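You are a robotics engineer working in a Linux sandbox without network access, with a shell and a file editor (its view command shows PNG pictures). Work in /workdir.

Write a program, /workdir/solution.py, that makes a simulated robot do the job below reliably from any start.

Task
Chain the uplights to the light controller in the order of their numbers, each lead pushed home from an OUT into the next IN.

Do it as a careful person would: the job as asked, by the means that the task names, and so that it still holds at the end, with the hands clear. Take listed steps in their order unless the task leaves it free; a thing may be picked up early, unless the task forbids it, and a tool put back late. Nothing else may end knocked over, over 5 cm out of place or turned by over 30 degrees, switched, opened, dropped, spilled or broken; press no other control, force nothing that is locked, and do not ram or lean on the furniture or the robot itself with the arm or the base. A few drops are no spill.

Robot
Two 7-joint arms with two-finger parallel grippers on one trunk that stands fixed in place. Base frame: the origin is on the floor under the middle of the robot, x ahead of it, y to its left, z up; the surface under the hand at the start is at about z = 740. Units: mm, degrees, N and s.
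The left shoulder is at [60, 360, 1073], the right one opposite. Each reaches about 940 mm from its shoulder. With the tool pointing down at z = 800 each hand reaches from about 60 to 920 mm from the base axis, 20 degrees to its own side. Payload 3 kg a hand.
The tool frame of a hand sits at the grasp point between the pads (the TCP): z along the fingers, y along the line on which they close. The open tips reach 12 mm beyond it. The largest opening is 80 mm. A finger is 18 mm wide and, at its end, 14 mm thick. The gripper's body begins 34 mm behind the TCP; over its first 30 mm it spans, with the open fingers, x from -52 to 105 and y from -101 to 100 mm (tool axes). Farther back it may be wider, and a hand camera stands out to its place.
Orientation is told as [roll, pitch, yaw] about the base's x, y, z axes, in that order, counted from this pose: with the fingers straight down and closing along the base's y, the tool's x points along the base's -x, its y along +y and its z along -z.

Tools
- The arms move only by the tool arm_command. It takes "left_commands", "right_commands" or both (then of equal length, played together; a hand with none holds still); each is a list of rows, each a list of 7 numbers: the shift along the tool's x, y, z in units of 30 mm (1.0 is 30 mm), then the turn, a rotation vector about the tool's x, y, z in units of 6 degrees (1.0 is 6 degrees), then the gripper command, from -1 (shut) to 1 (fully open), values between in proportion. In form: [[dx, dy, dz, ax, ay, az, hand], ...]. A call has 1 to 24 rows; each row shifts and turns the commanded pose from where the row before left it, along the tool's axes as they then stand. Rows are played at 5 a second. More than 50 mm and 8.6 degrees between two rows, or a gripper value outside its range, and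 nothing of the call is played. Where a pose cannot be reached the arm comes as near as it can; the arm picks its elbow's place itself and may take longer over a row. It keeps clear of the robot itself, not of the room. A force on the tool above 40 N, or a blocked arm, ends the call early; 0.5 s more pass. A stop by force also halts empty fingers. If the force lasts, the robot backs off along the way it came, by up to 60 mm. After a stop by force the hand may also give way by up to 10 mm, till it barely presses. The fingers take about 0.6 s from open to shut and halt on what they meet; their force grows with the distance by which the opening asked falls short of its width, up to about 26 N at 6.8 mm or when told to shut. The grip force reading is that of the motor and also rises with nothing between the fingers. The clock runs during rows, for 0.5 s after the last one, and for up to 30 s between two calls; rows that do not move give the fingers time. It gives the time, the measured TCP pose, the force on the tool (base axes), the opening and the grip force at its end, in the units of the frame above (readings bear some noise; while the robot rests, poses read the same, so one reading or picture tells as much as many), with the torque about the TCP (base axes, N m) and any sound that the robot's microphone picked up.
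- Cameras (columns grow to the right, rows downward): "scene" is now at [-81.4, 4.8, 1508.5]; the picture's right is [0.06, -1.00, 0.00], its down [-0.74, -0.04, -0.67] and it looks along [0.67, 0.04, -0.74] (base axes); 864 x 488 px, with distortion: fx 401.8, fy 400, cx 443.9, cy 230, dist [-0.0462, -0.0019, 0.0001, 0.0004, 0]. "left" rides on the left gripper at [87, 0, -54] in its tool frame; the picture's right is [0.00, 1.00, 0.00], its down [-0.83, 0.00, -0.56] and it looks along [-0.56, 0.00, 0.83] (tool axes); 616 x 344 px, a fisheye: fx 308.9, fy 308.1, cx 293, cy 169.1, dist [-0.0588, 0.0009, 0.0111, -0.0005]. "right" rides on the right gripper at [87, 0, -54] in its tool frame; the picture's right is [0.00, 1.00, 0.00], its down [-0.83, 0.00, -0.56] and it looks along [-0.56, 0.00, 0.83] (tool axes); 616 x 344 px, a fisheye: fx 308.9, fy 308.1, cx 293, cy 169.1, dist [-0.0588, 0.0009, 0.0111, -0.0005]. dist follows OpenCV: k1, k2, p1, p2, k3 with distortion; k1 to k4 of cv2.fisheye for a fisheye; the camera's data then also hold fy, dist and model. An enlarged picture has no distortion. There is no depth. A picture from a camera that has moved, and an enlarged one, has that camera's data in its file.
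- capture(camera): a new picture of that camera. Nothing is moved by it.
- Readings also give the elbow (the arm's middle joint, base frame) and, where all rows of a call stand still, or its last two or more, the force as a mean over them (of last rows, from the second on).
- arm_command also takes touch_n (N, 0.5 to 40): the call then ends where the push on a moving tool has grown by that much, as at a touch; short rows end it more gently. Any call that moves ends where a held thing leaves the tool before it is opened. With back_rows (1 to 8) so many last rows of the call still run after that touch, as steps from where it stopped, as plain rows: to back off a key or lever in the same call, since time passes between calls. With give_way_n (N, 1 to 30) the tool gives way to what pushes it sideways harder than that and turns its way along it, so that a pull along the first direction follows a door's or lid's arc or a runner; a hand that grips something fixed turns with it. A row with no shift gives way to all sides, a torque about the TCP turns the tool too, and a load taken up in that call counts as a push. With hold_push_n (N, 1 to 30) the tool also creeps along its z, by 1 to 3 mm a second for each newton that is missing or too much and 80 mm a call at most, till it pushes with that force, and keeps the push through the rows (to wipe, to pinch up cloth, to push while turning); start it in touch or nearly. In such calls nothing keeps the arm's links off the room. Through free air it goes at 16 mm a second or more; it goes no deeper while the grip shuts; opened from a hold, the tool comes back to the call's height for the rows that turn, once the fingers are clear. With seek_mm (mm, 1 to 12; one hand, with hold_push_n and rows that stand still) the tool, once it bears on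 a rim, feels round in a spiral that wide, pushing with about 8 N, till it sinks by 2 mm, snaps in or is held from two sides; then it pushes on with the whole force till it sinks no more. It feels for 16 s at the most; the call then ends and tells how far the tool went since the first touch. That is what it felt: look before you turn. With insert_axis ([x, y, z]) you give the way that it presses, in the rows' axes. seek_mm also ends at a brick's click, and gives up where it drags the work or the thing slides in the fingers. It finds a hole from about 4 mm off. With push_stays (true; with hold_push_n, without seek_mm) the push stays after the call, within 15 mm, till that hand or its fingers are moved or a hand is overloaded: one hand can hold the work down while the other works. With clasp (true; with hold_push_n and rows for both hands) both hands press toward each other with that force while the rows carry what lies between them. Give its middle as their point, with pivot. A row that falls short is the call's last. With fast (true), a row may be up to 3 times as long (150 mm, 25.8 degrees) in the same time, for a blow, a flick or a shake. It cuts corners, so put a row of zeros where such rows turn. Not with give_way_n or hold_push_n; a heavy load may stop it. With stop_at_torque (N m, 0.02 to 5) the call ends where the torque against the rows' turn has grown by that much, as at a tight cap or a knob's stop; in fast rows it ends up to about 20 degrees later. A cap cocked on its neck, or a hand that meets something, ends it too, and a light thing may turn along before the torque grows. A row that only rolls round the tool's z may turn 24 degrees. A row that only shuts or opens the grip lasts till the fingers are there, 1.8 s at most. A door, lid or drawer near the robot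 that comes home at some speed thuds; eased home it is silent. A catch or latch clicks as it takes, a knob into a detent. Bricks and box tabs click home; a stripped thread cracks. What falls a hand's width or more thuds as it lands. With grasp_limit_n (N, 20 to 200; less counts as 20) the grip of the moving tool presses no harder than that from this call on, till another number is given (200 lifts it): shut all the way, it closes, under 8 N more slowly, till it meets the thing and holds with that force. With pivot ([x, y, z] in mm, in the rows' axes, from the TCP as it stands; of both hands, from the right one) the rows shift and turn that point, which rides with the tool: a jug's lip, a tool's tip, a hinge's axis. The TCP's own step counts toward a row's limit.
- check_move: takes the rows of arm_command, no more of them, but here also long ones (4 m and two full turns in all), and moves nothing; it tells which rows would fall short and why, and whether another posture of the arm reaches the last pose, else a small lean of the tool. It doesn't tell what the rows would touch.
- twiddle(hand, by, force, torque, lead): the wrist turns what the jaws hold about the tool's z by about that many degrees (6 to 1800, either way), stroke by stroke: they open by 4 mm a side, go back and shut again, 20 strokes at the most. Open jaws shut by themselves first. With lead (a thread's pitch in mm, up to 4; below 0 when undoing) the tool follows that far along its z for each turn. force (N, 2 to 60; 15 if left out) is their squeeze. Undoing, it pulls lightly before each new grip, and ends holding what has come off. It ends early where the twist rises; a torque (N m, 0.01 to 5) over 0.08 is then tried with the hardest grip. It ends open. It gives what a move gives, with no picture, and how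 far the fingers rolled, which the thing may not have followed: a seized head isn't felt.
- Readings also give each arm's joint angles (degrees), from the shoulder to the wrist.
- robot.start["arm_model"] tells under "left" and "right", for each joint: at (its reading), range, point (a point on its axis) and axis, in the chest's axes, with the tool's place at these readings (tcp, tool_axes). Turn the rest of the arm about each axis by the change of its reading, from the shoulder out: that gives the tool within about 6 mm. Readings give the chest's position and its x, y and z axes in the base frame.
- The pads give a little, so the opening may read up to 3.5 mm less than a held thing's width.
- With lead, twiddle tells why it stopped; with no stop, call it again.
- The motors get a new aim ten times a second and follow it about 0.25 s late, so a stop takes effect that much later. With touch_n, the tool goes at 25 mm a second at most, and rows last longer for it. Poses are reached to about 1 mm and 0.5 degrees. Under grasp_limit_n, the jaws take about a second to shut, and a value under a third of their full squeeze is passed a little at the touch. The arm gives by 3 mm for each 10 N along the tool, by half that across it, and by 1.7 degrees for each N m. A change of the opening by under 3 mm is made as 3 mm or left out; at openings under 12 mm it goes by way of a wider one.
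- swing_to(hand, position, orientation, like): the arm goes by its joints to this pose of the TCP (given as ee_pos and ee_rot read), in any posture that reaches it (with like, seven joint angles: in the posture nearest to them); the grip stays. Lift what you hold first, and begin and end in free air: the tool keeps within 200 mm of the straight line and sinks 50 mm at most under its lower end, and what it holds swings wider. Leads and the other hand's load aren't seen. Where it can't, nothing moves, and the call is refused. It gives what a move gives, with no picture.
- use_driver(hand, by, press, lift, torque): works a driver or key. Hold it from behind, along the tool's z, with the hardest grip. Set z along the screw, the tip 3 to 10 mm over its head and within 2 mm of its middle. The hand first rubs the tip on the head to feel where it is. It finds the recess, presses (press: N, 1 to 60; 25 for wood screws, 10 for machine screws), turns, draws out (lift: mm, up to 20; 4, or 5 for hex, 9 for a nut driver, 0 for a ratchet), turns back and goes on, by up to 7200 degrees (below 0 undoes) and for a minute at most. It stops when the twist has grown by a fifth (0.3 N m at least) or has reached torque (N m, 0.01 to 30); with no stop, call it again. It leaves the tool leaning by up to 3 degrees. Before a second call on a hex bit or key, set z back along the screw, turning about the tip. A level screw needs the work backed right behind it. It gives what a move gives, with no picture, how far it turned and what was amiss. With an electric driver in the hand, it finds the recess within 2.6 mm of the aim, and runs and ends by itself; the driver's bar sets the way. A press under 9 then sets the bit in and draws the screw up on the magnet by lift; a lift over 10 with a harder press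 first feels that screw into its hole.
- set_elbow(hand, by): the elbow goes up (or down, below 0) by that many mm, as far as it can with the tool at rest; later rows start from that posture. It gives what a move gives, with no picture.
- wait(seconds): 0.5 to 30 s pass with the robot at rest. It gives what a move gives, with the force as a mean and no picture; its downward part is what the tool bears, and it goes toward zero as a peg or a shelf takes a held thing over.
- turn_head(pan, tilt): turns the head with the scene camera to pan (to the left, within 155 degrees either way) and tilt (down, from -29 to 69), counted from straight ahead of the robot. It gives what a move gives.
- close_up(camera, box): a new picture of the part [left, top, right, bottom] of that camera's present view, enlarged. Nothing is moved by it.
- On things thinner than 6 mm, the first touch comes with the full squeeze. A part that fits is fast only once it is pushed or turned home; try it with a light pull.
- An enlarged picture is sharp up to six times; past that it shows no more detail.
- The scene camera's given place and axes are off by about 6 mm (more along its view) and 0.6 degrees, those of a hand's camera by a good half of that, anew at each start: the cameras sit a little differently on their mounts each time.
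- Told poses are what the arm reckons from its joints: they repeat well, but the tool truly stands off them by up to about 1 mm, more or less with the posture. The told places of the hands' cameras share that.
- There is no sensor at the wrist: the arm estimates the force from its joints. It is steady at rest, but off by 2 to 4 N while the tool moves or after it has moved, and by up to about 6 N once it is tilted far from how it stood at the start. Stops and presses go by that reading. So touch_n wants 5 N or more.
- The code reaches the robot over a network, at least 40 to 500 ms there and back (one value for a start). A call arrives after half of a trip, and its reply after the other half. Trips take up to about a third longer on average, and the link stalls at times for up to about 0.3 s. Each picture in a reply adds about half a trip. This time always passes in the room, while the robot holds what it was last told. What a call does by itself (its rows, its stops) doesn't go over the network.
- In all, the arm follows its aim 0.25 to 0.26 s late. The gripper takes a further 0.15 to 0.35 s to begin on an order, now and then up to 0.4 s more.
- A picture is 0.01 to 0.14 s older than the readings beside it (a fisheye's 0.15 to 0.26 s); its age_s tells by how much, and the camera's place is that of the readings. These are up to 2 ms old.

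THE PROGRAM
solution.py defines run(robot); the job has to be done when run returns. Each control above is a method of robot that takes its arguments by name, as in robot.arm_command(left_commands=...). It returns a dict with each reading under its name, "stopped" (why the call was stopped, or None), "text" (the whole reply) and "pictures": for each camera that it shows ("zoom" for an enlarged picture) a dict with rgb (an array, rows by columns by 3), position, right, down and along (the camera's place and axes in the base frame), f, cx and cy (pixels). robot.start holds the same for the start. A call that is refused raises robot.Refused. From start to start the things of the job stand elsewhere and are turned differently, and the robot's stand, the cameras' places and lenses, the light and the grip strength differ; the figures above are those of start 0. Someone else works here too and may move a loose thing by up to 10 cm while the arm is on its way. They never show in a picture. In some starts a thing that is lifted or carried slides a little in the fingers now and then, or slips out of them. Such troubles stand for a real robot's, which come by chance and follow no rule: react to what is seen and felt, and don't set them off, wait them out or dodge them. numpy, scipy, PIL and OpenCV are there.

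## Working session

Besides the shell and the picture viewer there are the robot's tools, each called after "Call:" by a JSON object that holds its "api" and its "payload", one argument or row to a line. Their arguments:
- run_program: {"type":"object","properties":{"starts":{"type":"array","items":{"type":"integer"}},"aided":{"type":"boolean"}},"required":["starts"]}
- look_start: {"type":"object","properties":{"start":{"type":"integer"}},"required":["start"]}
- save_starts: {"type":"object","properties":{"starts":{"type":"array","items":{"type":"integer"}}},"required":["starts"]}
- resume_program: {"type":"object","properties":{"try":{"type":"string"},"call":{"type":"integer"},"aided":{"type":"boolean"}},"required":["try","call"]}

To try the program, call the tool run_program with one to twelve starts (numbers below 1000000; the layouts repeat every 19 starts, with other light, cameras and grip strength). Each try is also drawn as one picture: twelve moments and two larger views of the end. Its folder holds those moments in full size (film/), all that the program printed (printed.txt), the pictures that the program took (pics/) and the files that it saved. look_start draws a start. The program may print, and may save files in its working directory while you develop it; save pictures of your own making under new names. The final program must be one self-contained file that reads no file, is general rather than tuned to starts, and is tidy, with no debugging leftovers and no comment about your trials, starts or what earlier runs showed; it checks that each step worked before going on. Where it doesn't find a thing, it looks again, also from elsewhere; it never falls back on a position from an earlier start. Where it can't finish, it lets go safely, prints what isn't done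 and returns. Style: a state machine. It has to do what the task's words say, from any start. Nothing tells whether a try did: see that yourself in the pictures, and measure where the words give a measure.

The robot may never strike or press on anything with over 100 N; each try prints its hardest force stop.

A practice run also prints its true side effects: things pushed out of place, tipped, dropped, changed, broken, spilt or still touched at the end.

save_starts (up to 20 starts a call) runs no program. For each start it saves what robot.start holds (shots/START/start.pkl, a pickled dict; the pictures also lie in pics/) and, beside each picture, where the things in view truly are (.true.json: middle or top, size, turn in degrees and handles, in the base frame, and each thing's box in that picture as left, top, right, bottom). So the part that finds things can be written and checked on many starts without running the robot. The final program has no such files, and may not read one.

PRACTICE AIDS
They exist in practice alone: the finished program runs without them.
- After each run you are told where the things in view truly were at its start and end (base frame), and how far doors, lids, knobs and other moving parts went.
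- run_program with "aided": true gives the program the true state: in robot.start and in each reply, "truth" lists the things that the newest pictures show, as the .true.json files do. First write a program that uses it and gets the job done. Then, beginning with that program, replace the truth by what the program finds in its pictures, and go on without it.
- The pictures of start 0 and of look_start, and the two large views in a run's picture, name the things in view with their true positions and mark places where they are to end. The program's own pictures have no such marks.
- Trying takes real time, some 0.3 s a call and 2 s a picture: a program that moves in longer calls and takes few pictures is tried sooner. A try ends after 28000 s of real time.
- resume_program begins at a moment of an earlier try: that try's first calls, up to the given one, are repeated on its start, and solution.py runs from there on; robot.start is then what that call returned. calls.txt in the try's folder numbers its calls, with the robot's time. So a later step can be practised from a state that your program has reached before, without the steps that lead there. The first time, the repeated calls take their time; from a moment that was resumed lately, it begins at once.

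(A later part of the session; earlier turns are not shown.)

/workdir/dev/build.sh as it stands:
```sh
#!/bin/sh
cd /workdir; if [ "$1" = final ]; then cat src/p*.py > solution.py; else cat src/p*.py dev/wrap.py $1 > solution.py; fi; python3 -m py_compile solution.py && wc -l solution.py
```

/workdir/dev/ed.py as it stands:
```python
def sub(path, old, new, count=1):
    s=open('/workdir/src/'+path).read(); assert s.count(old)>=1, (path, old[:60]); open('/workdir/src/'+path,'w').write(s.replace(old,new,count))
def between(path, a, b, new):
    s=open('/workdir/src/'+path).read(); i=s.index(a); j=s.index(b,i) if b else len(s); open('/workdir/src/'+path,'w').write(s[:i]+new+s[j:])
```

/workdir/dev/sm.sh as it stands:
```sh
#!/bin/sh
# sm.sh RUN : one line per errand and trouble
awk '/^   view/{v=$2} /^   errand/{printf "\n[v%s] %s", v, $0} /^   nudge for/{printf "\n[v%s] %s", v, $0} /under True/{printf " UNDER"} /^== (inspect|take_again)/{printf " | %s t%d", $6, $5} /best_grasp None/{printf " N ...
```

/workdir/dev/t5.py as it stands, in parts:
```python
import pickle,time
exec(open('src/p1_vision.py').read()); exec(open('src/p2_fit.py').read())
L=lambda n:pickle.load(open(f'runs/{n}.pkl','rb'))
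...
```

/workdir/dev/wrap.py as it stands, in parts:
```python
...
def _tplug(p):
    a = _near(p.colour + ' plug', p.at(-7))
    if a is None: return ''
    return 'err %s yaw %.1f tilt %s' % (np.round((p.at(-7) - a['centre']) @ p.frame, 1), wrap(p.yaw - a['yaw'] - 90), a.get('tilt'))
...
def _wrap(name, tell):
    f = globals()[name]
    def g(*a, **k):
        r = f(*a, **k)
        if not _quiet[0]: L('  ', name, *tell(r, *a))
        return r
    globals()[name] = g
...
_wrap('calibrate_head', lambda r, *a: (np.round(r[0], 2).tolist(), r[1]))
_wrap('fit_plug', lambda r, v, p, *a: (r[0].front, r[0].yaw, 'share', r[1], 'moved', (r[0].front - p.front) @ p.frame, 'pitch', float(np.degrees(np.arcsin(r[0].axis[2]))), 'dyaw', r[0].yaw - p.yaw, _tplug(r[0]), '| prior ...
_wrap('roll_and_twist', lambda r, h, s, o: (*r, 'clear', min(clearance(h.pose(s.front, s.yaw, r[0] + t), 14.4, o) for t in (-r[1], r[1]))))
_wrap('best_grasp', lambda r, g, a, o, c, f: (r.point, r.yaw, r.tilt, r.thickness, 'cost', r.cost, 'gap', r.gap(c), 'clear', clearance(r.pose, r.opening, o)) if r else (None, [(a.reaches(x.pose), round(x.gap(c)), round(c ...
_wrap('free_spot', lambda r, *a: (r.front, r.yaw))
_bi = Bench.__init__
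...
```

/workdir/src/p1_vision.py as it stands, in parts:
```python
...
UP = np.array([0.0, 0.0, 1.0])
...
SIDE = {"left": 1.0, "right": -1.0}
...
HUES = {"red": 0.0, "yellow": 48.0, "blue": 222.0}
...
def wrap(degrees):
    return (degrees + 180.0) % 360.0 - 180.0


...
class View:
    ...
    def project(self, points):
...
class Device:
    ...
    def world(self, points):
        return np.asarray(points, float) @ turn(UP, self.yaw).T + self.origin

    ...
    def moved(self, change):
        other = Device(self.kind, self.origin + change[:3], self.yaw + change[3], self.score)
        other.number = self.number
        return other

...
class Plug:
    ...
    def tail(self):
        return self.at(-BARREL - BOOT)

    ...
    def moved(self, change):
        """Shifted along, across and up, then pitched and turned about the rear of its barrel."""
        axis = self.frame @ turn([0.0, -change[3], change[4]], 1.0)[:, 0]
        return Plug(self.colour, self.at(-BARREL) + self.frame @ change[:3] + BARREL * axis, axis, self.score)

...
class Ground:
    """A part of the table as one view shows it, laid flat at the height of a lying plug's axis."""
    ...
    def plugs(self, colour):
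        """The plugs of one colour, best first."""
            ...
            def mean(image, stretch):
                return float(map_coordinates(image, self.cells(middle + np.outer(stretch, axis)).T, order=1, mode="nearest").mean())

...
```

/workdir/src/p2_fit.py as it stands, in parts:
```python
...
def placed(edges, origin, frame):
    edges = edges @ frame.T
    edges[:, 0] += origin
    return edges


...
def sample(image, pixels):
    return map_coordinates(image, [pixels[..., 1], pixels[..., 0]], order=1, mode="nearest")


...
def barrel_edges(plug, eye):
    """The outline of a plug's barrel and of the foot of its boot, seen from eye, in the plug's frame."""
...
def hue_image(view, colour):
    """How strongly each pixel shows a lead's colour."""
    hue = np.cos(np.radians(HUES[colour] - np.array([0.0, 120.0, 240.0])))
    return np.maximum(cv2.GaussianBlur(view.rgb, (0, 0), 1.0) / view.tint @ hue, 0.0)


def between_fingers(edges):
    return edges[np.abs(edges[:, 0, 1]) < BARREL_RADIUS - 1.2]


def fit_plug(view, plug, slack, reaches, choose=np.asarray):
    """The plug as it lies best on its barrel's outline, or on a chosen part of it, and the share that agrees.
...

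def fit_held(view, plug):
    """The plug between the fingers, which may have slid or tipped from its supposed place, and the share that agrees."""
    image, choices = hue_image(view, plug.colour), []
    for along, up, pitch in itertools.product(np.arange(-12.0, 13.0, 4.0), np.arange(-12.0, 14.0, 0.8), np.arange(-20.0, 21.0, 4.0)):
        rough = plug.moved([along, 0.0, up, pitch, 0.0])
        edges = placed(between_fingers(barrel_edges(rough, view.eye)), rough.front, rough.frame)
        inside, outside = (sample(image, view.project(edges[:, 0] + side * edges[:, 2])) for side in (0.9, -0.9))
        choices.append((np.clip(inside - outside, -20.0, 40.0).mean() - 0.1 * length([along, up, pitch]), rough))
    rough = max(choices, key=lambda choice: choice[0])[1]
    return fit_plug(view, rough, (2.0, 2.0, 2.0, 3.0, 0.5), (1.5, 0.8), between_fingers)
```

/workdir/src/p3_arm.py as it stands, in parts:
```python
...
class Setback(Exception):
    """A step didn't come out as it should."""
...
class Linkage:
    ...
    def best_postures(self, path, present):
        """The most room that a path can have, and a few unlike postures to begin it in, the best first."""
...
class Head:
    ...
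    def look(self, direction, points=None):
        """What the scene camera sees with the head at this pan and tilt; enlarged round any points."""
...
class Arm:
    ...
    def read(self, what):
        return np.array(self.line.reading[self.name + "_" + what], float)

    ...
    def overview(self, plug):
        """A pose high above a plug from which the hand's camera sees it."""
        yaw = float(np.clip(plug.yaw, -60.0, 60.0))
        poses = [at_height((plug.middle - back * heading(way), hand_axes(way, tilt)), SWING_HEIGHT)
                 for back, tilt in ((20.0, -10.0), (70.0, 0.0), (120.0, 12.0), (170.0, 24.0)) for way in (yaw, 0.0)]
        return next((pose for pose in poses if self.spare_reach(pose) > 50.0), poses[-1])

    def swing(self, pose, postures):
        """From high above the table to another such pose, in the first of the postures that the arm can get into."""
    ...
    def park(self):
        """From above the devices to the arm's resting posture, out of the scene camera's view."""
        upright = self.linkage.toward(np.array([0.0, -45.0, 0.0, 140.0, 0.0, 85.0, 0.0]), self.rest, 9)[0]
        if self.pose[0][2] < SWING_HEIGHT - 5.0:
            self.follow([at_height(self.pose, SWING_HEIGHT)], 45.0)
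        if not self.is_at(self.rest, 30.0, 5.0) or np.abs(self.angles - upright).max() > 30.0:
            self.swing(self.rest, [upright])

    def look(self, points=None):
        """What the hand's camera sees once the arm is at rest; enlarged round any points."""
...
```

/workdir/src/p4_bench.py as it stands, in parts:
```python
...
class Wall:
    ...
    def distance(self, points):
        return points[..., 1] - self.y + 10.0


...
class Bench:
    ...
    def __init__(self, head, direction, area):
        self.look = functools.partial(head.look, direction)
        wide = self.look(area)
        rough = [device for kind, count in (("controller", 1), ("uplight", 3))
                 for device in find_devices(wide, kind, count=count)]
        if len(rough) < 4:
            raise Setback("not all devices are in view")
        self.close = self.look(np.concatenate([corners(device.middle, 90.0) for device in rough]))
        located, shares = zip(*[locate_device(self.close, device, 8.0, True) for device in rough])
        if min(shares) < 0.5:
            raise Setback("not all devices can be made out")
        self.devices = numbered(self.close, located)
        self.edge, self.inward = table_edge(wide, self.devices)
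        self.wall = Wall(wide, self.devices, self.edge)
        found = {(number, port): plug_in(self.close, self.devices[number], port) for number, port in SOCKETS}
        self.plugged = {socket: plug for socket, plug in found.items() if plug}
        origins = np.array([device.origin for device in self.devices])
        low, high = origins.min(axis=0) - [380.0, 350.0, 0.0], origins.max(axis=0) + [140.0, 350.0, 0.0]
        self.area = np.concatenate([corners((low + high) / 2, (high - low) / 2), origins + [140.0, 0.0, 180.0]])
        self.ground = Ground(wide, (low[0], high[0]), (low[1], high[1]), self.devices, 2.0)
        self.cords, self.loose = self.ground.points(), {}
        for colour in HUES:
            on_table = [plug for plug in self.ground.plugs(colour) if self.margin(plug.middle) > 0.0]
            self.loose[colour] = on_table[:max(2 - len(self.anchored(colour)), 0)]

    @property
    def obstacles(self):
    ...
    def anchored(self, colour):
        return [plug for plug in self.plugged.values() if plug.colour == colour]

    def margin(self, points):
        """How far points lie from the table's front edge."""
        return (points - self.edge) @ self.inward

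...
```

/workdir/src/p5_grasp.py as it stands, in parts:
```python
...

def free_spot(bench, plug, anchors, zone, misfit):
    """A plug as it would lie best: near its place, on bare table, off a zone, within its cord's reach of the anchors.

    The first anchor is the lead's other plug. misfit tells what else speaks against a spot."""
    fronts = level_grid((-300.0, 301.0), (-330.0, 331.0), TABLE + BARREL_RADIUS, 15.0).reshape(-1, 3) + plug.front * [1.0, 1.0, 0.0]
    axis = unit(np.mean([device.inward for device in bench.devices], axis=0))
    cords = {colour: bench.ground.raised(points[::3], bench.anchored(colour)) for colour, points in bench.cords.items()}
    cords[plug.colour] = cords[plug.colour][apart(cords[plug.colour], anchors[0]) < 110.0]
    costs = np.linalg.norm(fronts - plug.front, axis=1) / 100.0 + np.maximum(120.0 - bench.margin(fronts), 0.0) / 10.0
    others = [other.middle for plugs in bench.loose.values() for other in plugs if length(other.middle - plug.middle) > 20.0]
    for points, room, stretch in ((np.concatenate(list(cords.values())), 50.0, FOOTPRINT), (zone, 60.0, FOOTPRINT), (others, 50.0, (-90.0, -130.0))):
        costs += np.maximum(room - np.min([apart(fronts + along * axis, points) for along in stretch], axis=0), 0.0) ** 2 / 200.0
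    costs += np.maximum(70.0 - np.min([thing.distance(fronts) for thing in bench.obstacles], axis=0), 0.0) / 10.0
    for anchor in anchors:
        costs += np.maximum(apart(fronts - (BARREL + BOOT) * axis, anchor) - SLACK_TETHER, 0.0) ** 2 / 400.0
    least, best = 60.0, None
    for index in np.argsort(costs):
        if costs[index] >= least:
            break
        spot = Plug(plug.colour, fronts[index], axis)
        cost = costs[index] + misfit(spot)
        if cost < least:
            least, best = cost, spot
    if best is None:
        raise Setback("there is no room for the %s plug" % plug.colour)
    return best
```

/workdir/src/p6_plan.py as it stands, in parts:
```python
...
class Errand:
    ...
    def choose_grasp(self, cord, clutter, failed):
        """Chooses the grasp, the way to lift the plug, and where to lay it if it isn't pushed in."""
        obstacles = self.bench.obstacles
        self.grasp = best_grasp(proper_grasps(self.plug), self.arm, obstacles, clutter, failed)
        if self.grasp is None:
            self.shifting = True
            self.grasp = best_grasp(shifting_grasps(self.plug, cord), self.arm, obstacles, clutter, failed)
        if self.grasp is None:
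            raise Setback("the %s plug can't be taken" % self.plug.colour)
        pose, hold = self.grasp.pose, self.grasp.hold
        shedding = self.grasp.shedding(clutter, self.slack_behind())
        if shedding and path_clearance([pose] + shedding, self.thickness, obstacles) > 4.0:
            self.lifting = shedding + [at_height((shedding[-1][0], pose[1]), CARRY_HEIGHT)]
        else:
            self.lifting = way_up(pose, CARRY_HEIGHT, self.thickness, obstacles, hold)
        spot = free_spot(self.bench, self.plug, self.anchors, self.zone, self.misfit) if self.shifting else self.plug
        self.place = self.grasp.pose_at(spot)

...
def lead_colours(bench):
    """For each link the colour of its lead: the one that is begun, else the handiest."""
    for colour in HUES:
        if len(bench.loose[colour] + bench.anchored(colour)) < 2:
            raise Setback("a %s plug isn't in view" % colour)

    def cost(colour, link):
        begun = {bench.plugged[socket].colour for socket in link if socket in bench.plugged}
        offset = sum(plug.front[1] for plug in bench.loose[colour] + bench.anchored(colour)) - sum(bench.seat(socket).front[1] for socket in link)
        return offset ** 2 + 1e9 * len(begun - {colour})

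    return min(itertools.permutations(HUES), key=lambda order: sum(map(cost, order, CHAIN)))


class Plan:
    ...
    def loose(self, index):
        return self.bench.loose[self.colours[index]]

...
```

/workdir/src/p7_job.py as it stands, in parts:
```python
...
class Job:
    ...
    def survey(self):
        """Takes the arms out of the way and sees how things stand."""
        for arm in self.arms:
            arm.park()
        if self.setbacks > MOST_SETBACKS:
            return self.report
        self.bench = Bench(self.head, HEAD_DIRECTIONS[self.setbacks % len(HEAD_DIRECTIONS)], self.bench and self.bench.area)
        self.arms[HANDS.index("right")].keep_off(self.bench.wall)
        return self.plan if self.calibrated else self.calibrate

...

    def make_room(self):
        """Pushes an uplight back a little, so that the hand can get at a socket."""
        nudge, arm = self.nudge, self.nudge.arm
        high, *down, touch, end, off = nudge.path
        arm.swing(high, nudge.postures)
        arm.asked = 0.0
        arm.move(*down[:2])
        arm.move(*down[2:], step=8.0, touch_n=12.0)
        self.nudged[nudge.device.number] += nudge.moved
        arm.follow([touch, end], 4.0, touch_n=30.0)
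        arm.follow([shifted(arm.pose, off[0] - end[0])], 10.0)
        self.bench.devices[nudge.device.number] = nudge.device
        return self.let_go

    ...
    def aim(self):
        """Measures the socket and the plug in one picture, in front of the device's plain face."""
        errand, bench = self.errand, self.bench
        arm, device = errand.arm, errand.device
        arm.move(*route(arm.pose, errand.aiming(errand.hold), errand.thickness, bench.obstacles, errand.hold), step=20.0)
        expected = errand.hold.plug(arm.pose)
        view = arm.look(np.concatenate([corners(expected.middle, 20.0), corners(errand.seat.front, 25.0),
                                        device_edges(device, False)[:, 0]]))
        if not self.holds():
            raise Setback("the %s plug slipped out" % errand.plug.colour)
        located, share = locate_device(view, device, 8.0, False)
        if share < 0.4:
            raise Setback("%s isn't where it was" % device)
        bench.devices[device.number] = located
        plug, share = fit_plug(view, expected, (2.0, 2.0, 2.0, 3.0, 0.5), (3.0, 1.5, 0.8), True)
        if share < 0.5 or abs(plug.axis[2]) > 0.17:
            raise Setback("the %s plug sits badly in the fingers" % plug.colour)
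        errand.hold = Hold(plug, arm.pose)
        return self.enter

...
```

```bash
cd /workdir && cat > /tmp/e3.py <<'EOF'
exec(open('dev/ed.py').read())
between('p2_fit.py', 'def fit_held(', None, '''def fit_held(view, plug):
    """The plug between the fingers, which may have slid or tipped from its supposed place, and the share that agrees."""
    image, alongs, choices = hue_image(view, plug.colour), np.arange(-12.0, 13.0, 4.0), []
    for up, pitch in itertools.product(np.arange(-12.0, 14.0, 0.8), np.arange(-20.0, 21.0, 4.0)):
        rough = plug.moved([0.0, 0.0, up, pitch, 0.0])
        edges = placed(between_fingers(barrel_edges(rough, view.eye)), rough.front, rough.frame)
        points = edges[:, 0] + np.outer(alongs, rough.axis)[:, None]
        inside, outside = (sample(image, view.project(points + side * edges[:, 2])) for side in (0.9, -0.9))
        scores = np.clip(inside - outside, -20.0, 40.0).mean(axis=1)
        choices.append((scores.max(), rough.moved([alongs[scores.argmax()], 0.0, 0.0, 0.0, 0.0])))
    fits = [fit_plug(view, rough, (2.0, 2.0, 2.0, 3.0, 0.5), (3.0, 1.5, 0.8), between_fingers)
            for rough in (plug, max(choices, key=lambda choice: choice[0])[1])]
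    return fits[1] if fits[1][1] > fits[0][1] + 0.05 else fits[0]
''')
sub('p7_job.py', "plug, share = fit_plug(view, expected, (2.0, 2.0, 2.0, 3.0, 0.5), (3.0, 1.5, 0.8), True)", "plug, share = fit_held(view, expected)")
sub('p5_grasp.py', 'def free_spot(bench, plug, anchors, zone, misfit):', 'def free_spot(bench, plug, anchors, side, zone, misfit):')
sub('p5_grasp.py', '''    The first anchor is the lead's other plug. misfit tells what else speaks against a spot."""''', '''    The first anchor is the lead's other plug; well to one side of it, the cord lies in an open bow.
    misfit tells what else speaks against a spot."""''')
sub('p5_grasp.py', '''    for anchor in anchors:
''', '''    costs += np.maximum(140.0 - side * (fronts - anchors[0]) @ np.cross(UP, axis), 0.0) / 25.0
    for anchor in anchors:
''')
sub('p6_plan.py', '''        spot = free_spot(self.bench, self.plug, self.anchors, self.zone, self.misfit) if self.shifting else self.plug
''', '''        side = np.sign((self.seat if self.bench.anchored(self.plug.colour) else self.plug).tail[1] - self.anchors[0][1])
        spot = free_spot(self.bench, self.plug, self.anchors, side, self.zone, self.misfit) if self.shifting else self.plug
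''')
# search
sub('p6_plan.py', '''    for colour in HUES:
        if len(bench.loose[colour] + bench.anchored(colour)) < 2:
            raise Setback("a %s plug isn't in view" % colour)

''', '')
sub('p4_bench.py', '''        self.cords, self.loose = self.ground.points(), {}
        for colour in HUES:
            on_table = [plug for plug in self.ground.plugs(colour) if self.margin(plug.middle) > 0.0]
            self.loose[colour] = on_table[:max(2 - len(self.anchored(colour)), 0)]

''', '''        self.cords, self.loose = self.ground.points(), {colour: [] for colour in HUES}
        self.add_plugs(self.ground)

    def add_plugs(self, ground):
        """Takes note of the loose plugs that a ground shows, as far as they are still missing."""
        for colour in HUES:
            for plug in ground.plugs(colour):
                known = any(other.distance(plug.middle) < 5.0 for other in self.loose[colour])
                if colour in self.missing and self.margin(plug.middle) > 0.0 and not known:
                    self.loose[colour].append(plug)

    @property
    def missing(self):
        """The colours of the leads of which a plug wasn't found."""
        return [colour for colour in HUES if len(self.loose[colour] + self.anchored(colour)) < 2]

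''')
sub('p7_job.py', '''            return self.report
        for socket in open_sockets:''', '''            return self.report
        if bench.missing:
            return self.search
        for socket in open_sockets:''')
sub('p7_job.py', '''    def make_room(self):
''', '''    def search(self):
        """Looks with the hands' cameras for plugs that the scene camera doesn't show."""
        bench = self.bench
        for arm in self.arms:
            device = max(bench.devices, key=lambda device: SIDE[arm.name] * device.origin[1])
            middle = device.world([-90.0, -SIDE[arm.name] * 70.0, 0.0])
            pose = arm.overview(Plug(None, middle, bench.inward))
            arm.swing(pose, arm.linkage.best_postures([pose] * 2, arm.angles)[1])
            bench.add_plugs(Ground(arm.look(), *[(at - 330.0, at + 330.0) for at in middle[:2]], bench.devices, 2.0))
            arm.park()
            if not bench.missing:
                return self.plan
        raise Setback("a %s plug isn't in view" % bench.missing[0])

    def make_room(self):
''')
s=open('dev/wrap.py').read()
s=s.replace("_wrap('free_spot'", "_wrap('fit_held', lambda r, v, p: (r[0].front, 'share', r[1], 'moved', (r[0].front - p.front) @ p.frame, 'pitch', float(np.degrees(np.arcsin(r[0].axis[2]))), _tplug(r[0])))\n_wrap('free_spot'")
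s=s.replace("_wrap('fit_plug', lambda r, v, p, *a: (", "_wrap('fit_plug', lambda r, v, p, *a: ('(held)', r[1]) if len(a) > 2 else (")
open('dev/wrap.py','w').write(s)
EOF
python3 /tmp/e3.py; python3 dev/h2.py | awk '{print $1,$2,$(NF-11),$(NF-10),$(NF-9),$(NF-8),$(NF-7),$(NF-6),$(NF-5),$(NF-4),$(NF-3),$(NF-2),$(NF-1),$NF}' | tail -32; cat dev/o7.py
```

```text
021_start2 17 [ 0.1 0.5 -0.8 -0.5] 0.84 [-0.1 0.5 -1. -1.5] 0.68 1.1s
021_start2 24 0.7 0.4 -0.7 0.1] 0.86 [ 1.2 0.4 -0.7 0.2] 0.86 0.9s
021_start2 28 0.5 -0.4 -1.2 -0.3] 0.82 [ 2.3 -0.3 -2.8 -6.4] 0.82 0.8s
021_start2 32 -0.4 -1.3 -0.1] 0.86 [ 0.6 -0.3 -1.4 -0. ] 0.88 0.9s
021_start2 36 0.3 -0.6 -1.5 0.4] 0.86 [ 0.3 -0.6 -1.5 0.4] 0.86 1.2s
021_start2 43 0.1 -1.4 -1.1 -0.3] 0.82 [ 0.5 -1.4 -1.1 -0.3] 0.82 1.6s
021_start6 15 | [-0.9 -0.9 -0. -0.2] 0.86 [-0.8 -0.9 -0. -0.1] 0.86 0.9s
021_start6 20 -0. -0.5 0. ] 0.88 [-0.6 -0. -0.5 -0. ] 0.88 1.5s
021_start6 25 | [-0.5 -0.4 -0.3 0.3] 0.86 [-1. -0.4 -0.3 0.2] 0.86 1.3s
021_start6 30 | [-0.5 -0.2 -0.6 -0.4] 0.86 [-0.7 -0.2 -0.6 -0.4] 0.86 1.2s
021_start6 35 0.2 2.2 -1.1 -0.2] 0.80 [ 0.9 2.2 -1.2 -0.1] 0.82 1.3s
021_start6 39 0.2 1.8 -1.6 -0.6] 0.88 [ 0.5 1.8 -1.6 -0.5] 0.88 1.2s
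021_start6 40 | [-0.2 0.8 -1.2 -0.4] 0.88 [-0.6 0.8 -1.2 -0.5] 0.88 1.0s
021_start6 45 0.5 1.3 -1.7 -0.4] 0.88 [ 0.2 1.3 -1.7 -0.5] 0.88 0.9s
021_start6 46 0.4 1.9 -1.8 0.2] 0.88 [ 0.1 1.9 -1.8 0.2] 0.88 0.9s
021_start6 110 0.3 2. -1.4 -0.2] 0.88 [ 0.3 2. -1.4 -0.1] 0.88 0.9s
021_start6 120 [ 0.2 1.7 -1.5 -0.4] 0.88 [-0.4 1.7 -1.3 -0.5] 0.88 1.3s
022_start25 17 1. -2.7 -0.2 0.2] 0.86 [ 1.1 -2.7 -0.2 0.3] 0.86 1.0s
022_start25 22 0.8 -2.3 -0. 0.1] 0.86 [ 1.2 -2.3 -0.1 0.1] 0.86 0.9s
022_start25 27 1.7 -2.5 0. 0.1] 0.86 [ 1.3 -2.5 -0.2 -1.5] 0.72 1.3s
022_start25 32 [ 0.2 -3.1 -0.4 0.2] 0.86 [-0.5 -3.1 -0.3 0.1] 0.86 1.5s
022_start25 37 | [-0.9 0.6 -0.6 -0.2] 0.80 [-0.9 0.6 -0.6 -0.2] 0.80 1.4s
022_start25 41 | [-1.3 0.4 -0.1 -0.5] 0.86 [-1.7 0.4 -0. -0.6] 0.86 1.5s
022_start34 20 | [-1.1 -2. -1.9 -0.4] 0.88 [-1.7 -2. -1.8 -0.5] 0.88 1.4s
022_start34 24 | [0.1 0.6 0.2 0.2] 0.88 [0.1 0.6 0.2 0.2] 0.88 1.4s
022_start34 31 | [-0.5 -0.2 0.7 0.3] 0.88 [-0.7 -0.2 0.8 0.3] 0.88 1.1s
022_start34 36 | [-0.5 0.3 1. -0.4] 0.88 [-1.2 0.3 1.1 -0.5] 0.88 0.9s
022_start34 41 [ 0.1 -0. 0.2 -0.1] 0.88 [-0.1 -0. 0.3 -0.2] 0.88 1.5s
022_start34 46 | [-0.5 -0.7 0.2 -0.1] 0.88 [-1. -0.7 0.3 -0.2] 0.88 1.4s
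022_start34 51 | [-0.6 -0.7 0.5 -0.6] 0.88 [-1.1 -0.7 0.6 -0.7] 0.88 1.4s
0 [ 0. -0.1 0. -0.01 0.01 0.86] [0. 0.76 0.01 0.06 0.05 0.03]
1 [ 1. -0.2 0.01 -0.06 -0.3 0.85] [0. 0.89 0.02 0.28 1.12 0.04]
# offline: play the plan on the saved layouts with ideal moves
import pickle,glob,time,sys
for f in sorted(glob.glob('src/p*.py')): exec(open(f).read())
LAY=pickle.load(open('dev/layouts.pkl','rb'))
class R:
    Refused=KeyError
    start=pickle.load(open('shots/0/start.pkl','rb'))
ims=[]
for i in map(int,sys.argv[1:]):
    S=pickle.load(open('shots/%d/start.pkl'%i,'rb')); v=View(S['pictures']['scene'],np.eye(3),np.zeros(6))
    j=Job(R); b=Bench.__new__(Bench); T=LAY[i][0]
    if len(T)<4: print(i,'incomplete'); continue
    b.devices=[Device(*T[k]) for k in (0,2,1,3)]
    for n,d in enumerate(b.devices): d.number=n
    # lay the picture on the true devices
    f=find_devices(v,'uplight'); 
    if f:
        g=min(f,key=lambda d:length(d.origin-b.devices[2].origin)); sh=b.devices[2].origin-g.origin
        if length(sh)<50: v.remount(np.zeros(6),sh)
    b.edge,b.inward=table_edge(v,b.devices); b.wall=Wall(v,b.devices,b.edge); b.plugged={}
    O=np.array([d.origin for d in b.devices]); lo,hi=O.min(0)-[380,350,0],O.max(0)+[140,350,0]
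    b.ground=Ground(v,(lo[0],hi[0]),(lo[1],hi[1]),b.devices,2.0); b.cords=b.ground.points()
    b.loose={c:[Plug(c,p[1],heading(p[2])) for p in LAY[i][1] if p[0]==c] for c in HUES}
    for c in HUES:
        fp=[p for p in b.ground.plugs(c) if b.margin(p.middle)>0][:2]
        if len(fp)==2: b.loose[c]=fp
    b.lies_under=lambda a,c,i=i: i in (4,6) and not moved
    j.arms[1].keep_off(b.wall); j.bench=b; moved=False
    m=b.devices[1].origin; p=1.9; x0,y0=m[0]-370,m[1]-480
    g=level_grid((x0,x0+480),(y0,y0+1000),744.,p)[::-1,::-1]
    a=np.uint8(np.clip(v.flat(g)/v.tint*1.15,0,255))[:,:,::-1].copy()
    px=lambda q:(int(a.shape[1]-1-(q[1]-y0)/p),int(a.shape[0]-1-(q[0]-x0)/p))
    out=[]; t=time.time()
    try:
      for step in range(14):
        if len(b.plugged)==6: break
        names={id(q):c[0].upper()+str(k+1) for c in HUES for k,q in enumerate(sorted(b.loose[c]+b.anchored(c),key=lambda q:-q.front[1]))}
        e=Plan(b,j.clearings).errand(); was=e.shifting; e.choose_arm(j.arms); c=e.plug.colour; nm=names[id(e.plug)]
        cord=cord_from(e.plug,b.cords[c])
        try: e.choose_grasp(cord,np.zeros((0,3)),[])
        except Setback as x: out.append('%s !%s'%(nm,x)); break
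        k=[q is e.plug for q in b.loose[c]].index(True); b.loose[c].pop(k)
        if e.shifting:
            new=e.grasp.hold.plug(e.place); new=Plug(c,new.front,heading(new.yaw)); b.loose[c].append(new)
            out.append('%s%s(%s %d,%d)'%(nm,'~' if was else '^',e.arm.name[0],*(new.front-e.plug.front)[:2]))
            col={'red':(0,0,255),'blue':(255,0,0),'yellow':(0,200,255)}[c]
            cv2.arrowedLine(a,px(e.plug.middle),px(new.middle),(0,160,0),1); cv2.line(a,px(new.at(30)),px(new.tail),col,4)
        else:
            new=Plug(c,e.seat.front,e.seat.axis); b.plugged[e.socket]=new; out.append('%s>%d%s(%s)'%(nm,e.socket[0],e.socket[1][0],e.arm.name[0]))
        P=b.loose[c]+b.anchored(c); cu=cord_between(*P); cu=np.concatenate([np.linspace(cu[q],cu[q+1],8) for q in range(39)]+[q.at(np.linspace(-32,0,40)) for q in b.loose[c]])
        b.cords[c]=cu*[1,1,0]+742.5*UP
        b.ground.raised=lambda pts,pl:pts
    except Setback as x: out.append('!'+str(x))
    for link,col in zip(CHAIN,((0,0,255),(255,0,0))):
        for q in cord_between(*map(b.seat,link)): cv2.circle(a,px(q),1,col,-1)
    cv2.putText(a,str(i),(4,16),0,.6,(0,255,0),2); ims.append(a)
    print(i,' '.join(out),'%.0fs'%(time.time()-t),flush=True); pickle.dump(a,open('/tmp/o7_%d.pkl'%i,'wb'))
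```

```bash
cd /workdir && dev/build.sh && nproc && cp -r src /tmp/src_023
```

```text
1950 solution.py
2
```

Call:
{"api": "run_program", "payload": {
  "starts": [53,26,27,20],
  "aided": true
}}

```text
start 53: the program ran to its end; ended at 592 s after 293 calls; force stops 4, the hardest at 40 N; side effects: none; picture: runs/023_start53/film.png
truly, at the start (base frame, mm): red lead middle [518.0, 259.0, 743.0]; red plug middle [596.0, 403.0, 747.0], turned -68.0 degrees; red plug middle [674.0, 208.0, 747.0], turned -68.0 degrees; blue lead middle [509.0, 17.0, 743.0]; blue plug middle [638.0, 113.0, 747.0], turned -94.0 degrees; blue plug middle [632.0, -103.0, 747.0], turned -98.0 degrees; yellow lead middle [564.0, -188.0, 744.0]; yellow plug middle [630.0, -28.0, 747.0], turned -59.0 degrees; yellow plug middle [720.0, -228.0, 747.0], turned -61.0 degrees; light controller middle [833.0, 271.0, 785.0], turned -94.0 degrees; uplight middle [814.0, -65.0, 819.0], turned -87.0 degrees; uplight middle [858.0, 91.0, 819.0], turned -95.0 degrees; uplight middle [885.0, -258.0, 819.0], turned -115.0 degrees
truly, at the end (base frame, mm): red lead middle [637.0, 100.0, 765.0]; red plug middle [752.0, 233.0, 790.0], turned -94.0 degrees; red plug middle [743.0, -37.0, 790.0], turned -87.0 degrees; blue lead middle [652.0, 24.0, 763.0]; blue plug middle [792.0, 129.0, 790.0], turned -95.0 degrees; blue plug middle [746.0, -99.0, 790.0], turned -87.0 degrees; yellow lead middle [696.0, -73.0, 781.0]; yellow plug middle [784.0, 67.0, 790.0], turned -96.0 degrees; yellow plug middle [836.0, -222.0, 790.0], turned -101.0 degrees
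Setback in survey: not all devices can be made out

start 26: the program ran to its end; ended at 406 s after 223 calls; force stops 0; side effects: none; picture: runs/023_start26/film.png
truly, at the start (base frame, mm): red lead middle [361.0, 252.0, 739.0]; red plug middle [478.0, 367.0, 747.0], turned -85.0 degrees; red plug middle [495.0, 160.0, 747.0], turned -85.0 degrees; blue lead middle [469.0, 36.0, 743.0]; blue plug middle [595.0, 142.0, 747.0], turned -90.0 degrees; blue plug middle [596.0, -68.0, 747.0], turned -90.0 degrees; yellow lead middle [552.0, -280.0, 743.0]; yellow plug middle [706.0, -221.0, 747.0], turned -109.0 degrees; yellow plug middle [638.0, -420.0, 747.0], turned -109.0 degrees; uplight middle [719.0, 93.0, 819.0], turned -82.0 degrees; light controller middle [736.0, 287.0, 785.0], turned -87.0 degrees; uplight middle [718.0, -59.0, 819.0], turned -91.0 degrees; uplight middle [831.0, -214.0, 819.0], turned -82.0 degrees; wiring chart middle [952.0, 365.0, 873.0], turned -84.0 degrees
truly, at the end (base frame, mm): red lead middle [538.0, 105.0, 770.0]; red plug middle [661.0, 238.0, 790.0], turned -87.0 degrees; red plug middle [649.0, -27.0, 790.0], turned -91.0 degrees; blue lead middle [522.0, 8.0, 762.0]; blue plug middle [644.0, 114.0, 790.0], turned -82.0 degrees; blue plug middle [648.0, -89.0, 790.0], turned -91.0 degrees; yellow lead middle [590.0, -101.0, 780.0]; yellow plug middle [756.0, -194.0, 790.0], turned 99.0 degrees; yellow plug middle [654.0, 52.0, 790.0], turned -82.0 degrees

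start 27: the program ran to its end; ended at 568 s after 259 calls; force stops 0; side effects: none; picture: runs/023_start27/film.png
truly, at the start (base frame, mm): red lead middle [498.0, 282.0, 744.0]; red plug middle [566.0, 431.0, 747.0], turned -63.0 degrees; red plug middle [657.0, 247.0, 748.0], turned -65.0 degrees; blue lead middle [545.0, 111.0, 743.0]; blue plug middle [692.0, 188.0, 747.0], turned -102.0 degrees; blue plug middle [647.0, -17.0, 747.0], turned -102.0 degrees; yellow lead middle [513.0, -220.0, 743.0]; yellow plug middle [605.0, -83.0, 747.0], turned -73.0 degrees; yellow plug middle [665.0, -284.0, 747.0], turned -73.0 degrees; uplight middle [839.0, -196.0, 819.0], turned -107.0 degrees; uplight middle [821.0, -13.0, 819.0], turned -98.0 degrees; uplight middle [838.0, 155.0, 819.0], turned -92.0 degrees
truly, at the end (base frame, mm): red lead middle [645.0, 172.0, 768.0]; red plug middle [762.0, 314.0, 790.0], turned -82.0 degrees; red plug middle [755.0, 27.0, 790.0], turned -98.0 degrees; blue lead middle [637.0, 87.0, 763.0]; blue plug middle [769.0, 189.0, 790.0], turned -92.0 degrees; blue plug middle [747.0, -34.0, 790.0], turned -98.0 degrees; yellow lead middle [656.0, -4.0, 771.0]; yellow plug middle [767.0, 127.0, 790.0], turned -92.0 degrees; yellow plug middle [781.0, -146.0, 790.0], turned -106.0 degrees

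start 20: the program ran to its end; ended at 583 s after 284 calls; force stops 0; side effects: none; picture: runs/023_start20/film.png
truly, at the start (base frame, mm): red lead middle [599.0, 282.0, 743.0]; red plug middle [753.0, 338.0, 747.0], turned -110.0 degrees; red plug middle [682.0, 141.0, 747.0], turned -110.0 degrees; blue lead middle [495.0, -200.0, 743.0]; blue plug middle [622.0, -95.0, 747.0], turned -90.0 degrees; blue plug middle [622.0, -305.0, 747.0], turned -90.0 degrees; yellow lead middle [410.0, -218.0, 738.0]; yellow plug middle [560.0, -153.0, 748.0], turned -106.0 degrees; yellow plug middle [502.0, -352.0, 747.0], turned -105.0 degrees; uplight middle [803.0, 9.0, 819.0], turned -82.0 degrees; light controller middle [807.0, 195.0, 785.0], turned -89.0 degrees
truly, at the end (base frame, mm): red lead middle [613.0, 31.0, 763.0]; red plug middle [729.0, 149.0, 790.0], turned -89.0 degrees; red plug middle [731.0, -106.0, 790.0], turned -110.0 degrees; blue lead middle [595.0, -52.0, 763.0]; blue plug middle [730.0, 31.0, 790.0], turned -83.0 degrees; blue plug middle [710.0, -165.0, 790.0], turned -110.0 degrees; yellow lead middle [618.0, -172.0, 773.0]; yellow plug middle [738.0, -31.0, 790.0], turned -83.0 degrees; yellow plug middle [732.0, -306.0, 790.0], turned -93.0 degrees
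Setback in take: the fingers met something above the red plug
```

```bash
cd /workdir; for s in 53 26 27 20; do echo "--- $s"; dev/sm.sh 023_start$s; done
```

```text
--- 53

 Setback in survey: not all devices can be made out
[v14] nudge for (3, 'IN') 3 [ 808.0 -273.0 792.3] [ 29.7 -29.7 0.0] moved 26.61 to [ 846.2 -258.5 740.3] -10.91 right cpu 5.44 F40
[v17] yellow [638.5 -23.9] 30.00 (2, 'OUT') aside [[999, 999], [3, 70], [3, 106]] | right t93 SHIFT
[v20] blue [648.6 114.1] 0.00 (2, 'IN') [[287, 77], [3, 70], [51, 108]] | left t125 snap
[v25] red [605.4 408.2] 22.50 (0, 'OUT') [[999, 999], [71], [58, 104]] | left t192 snap
[v29] red [680.4 212.8] 52.50 (1, 'IN') [[999], [66], [55, 108]] | left t252 NOGRASP SHIFT SHED
[v32] red [710.6 92.1] 0.00 (1, 'IN') [[999], [62], [55, 106]] | left t285 snap
[v36] blue [ 639.5 -109.6] -37.50 (1, 'OUT') [[], [66], [56, 106]] | right t342 snap
[v40] yellow [ 593.0 -155.9] 0.00 (2, 'OUT') [[], [], [71, 112]] | left t399 REFUSED F40 | left t462 F40 | left t491 snap F40
[v50] yellow [ 695.6 -208.6] 135.00 (3, 'IN') [[], [], [96]] | right t523 snap
real 1379.31
--- 26

[v12] blue [606.8 142.3] 0.00 (2, 'IN') [[271, 73], [0, 40], [319, 115]] | left t49 snap
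[v16] red [488.8 364.3] 0.00 (0, 'OUT') [[999, 999], [36], [321, 115]] | left t95 snap
[v20] red [514.6 132.4] 7.50 (1, 'IN') [[999], [34], [314, 117]] | right t149 snap
[v24] blue [606.3 -63.6] 15.00 (1, 'OUT') [[], [34], [319, 117]] | right t206 snap
[v28] yellow [ 650.3 -419.9] -15.00 (2, 'OUT') [[], [], [319, 117]] | right t256 snap
[v32] yellow [ 726.9 -149.7] 0.00 (3, 'IN') [[], [], [62]] | right t313 NOGRASP SHIFT
[v35] yellow [ 658.3 -219.9] -15.00 (3, 'IN') [[], [], [118]] | right t345 snap
real 975.41
--- 27

[v12] blue [702.6 185.1] -15.00 (2, 'IN') [[247, 48], [5, 63], [57, 244]] | left t60 snap
[v16] red [575.8 433.4] 22.50 (0, 'OUT') [[999, 999], [63], [59, 244]] | left t133 snap
[v20] red [660.4 244.6] 45.00 (1, 'IN') [[999], [63], [57, 248]] | left t199 NOGRASP SHIFT
[v23] red [677.1 139.3] 0.00 (1, 'IN') [[999], [65], [56, 248]] | left t237 snap
[v27] blue [658.5 -20.8] -15.00 (1, 'OUT') [[], [65], [56, 248]] | right t302 snap
[v31] yellow [ 676.7 -280.6] 15.00 (3, 'IN') [[], [], [61, 248]] | right t360 snap
[v36] yellow [640.9 -10.9] -22.50 (2, 'OUT') [[], [], [1]] | left t454 NOGRASP SHIFT SHED
[v39] yellow [589.2 -48.7] 0.00 (2, 'OUT') [[], [], [49]] | left t489 snap
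real 1297.65
--- 20

[v13] yellow [ 572.2 -155.2] -15.00 (2, 'OUT') aside [[999, 999], [214, 17], [46, 2]] | right t55 SHIFT
[v17] blue [634.7 -93.0] 0.00 (2, 'IN') [[105, 312], [214, 17], [70, 36]] | left t96 snap
[v22] yellow [ 636.8 -377.8] -67.50 (2, 'OUT') aside [[999, 999], [203], [149, 22]] | right t161 SHIFT
[v25] red [761.4 332.9] -22.50 (0, 'OUT') [[999, 999], [203], [135, 52]] | left t200 snap
[v29] red [680.7 142.9] 60.00 (1, 'IN') [[999], [203], [132, 49]] | right t264 NOGRASP SHIFT SHED
[v32] red [680.6 -8.9] 0.00 (1, 'IN') [[999], [203], [135, 56]] | right t302 NOGRASP SHIFT
 Setback in take: the fingers met something above the red plug
[v36] red [678.6 -8.4] 0.00 (1, 'IN') [[999], [198], [139, 55]] | right t330 snap
[v40] blue [ 626.4 -289.1] -52.50 (1, 'OUT') [[], [182], [142, 63]] | right t399 snap
[v44] yellow [ 488.8 -382.4] 0.00 (3, 'IN') [[], [], [277, 178]] | right t457 snap
[v48] yellow [ 532.6 -180.4] 30.00 (2, 'OUT') [[], [], [69]] | right t516 snap
real 1354.40
```

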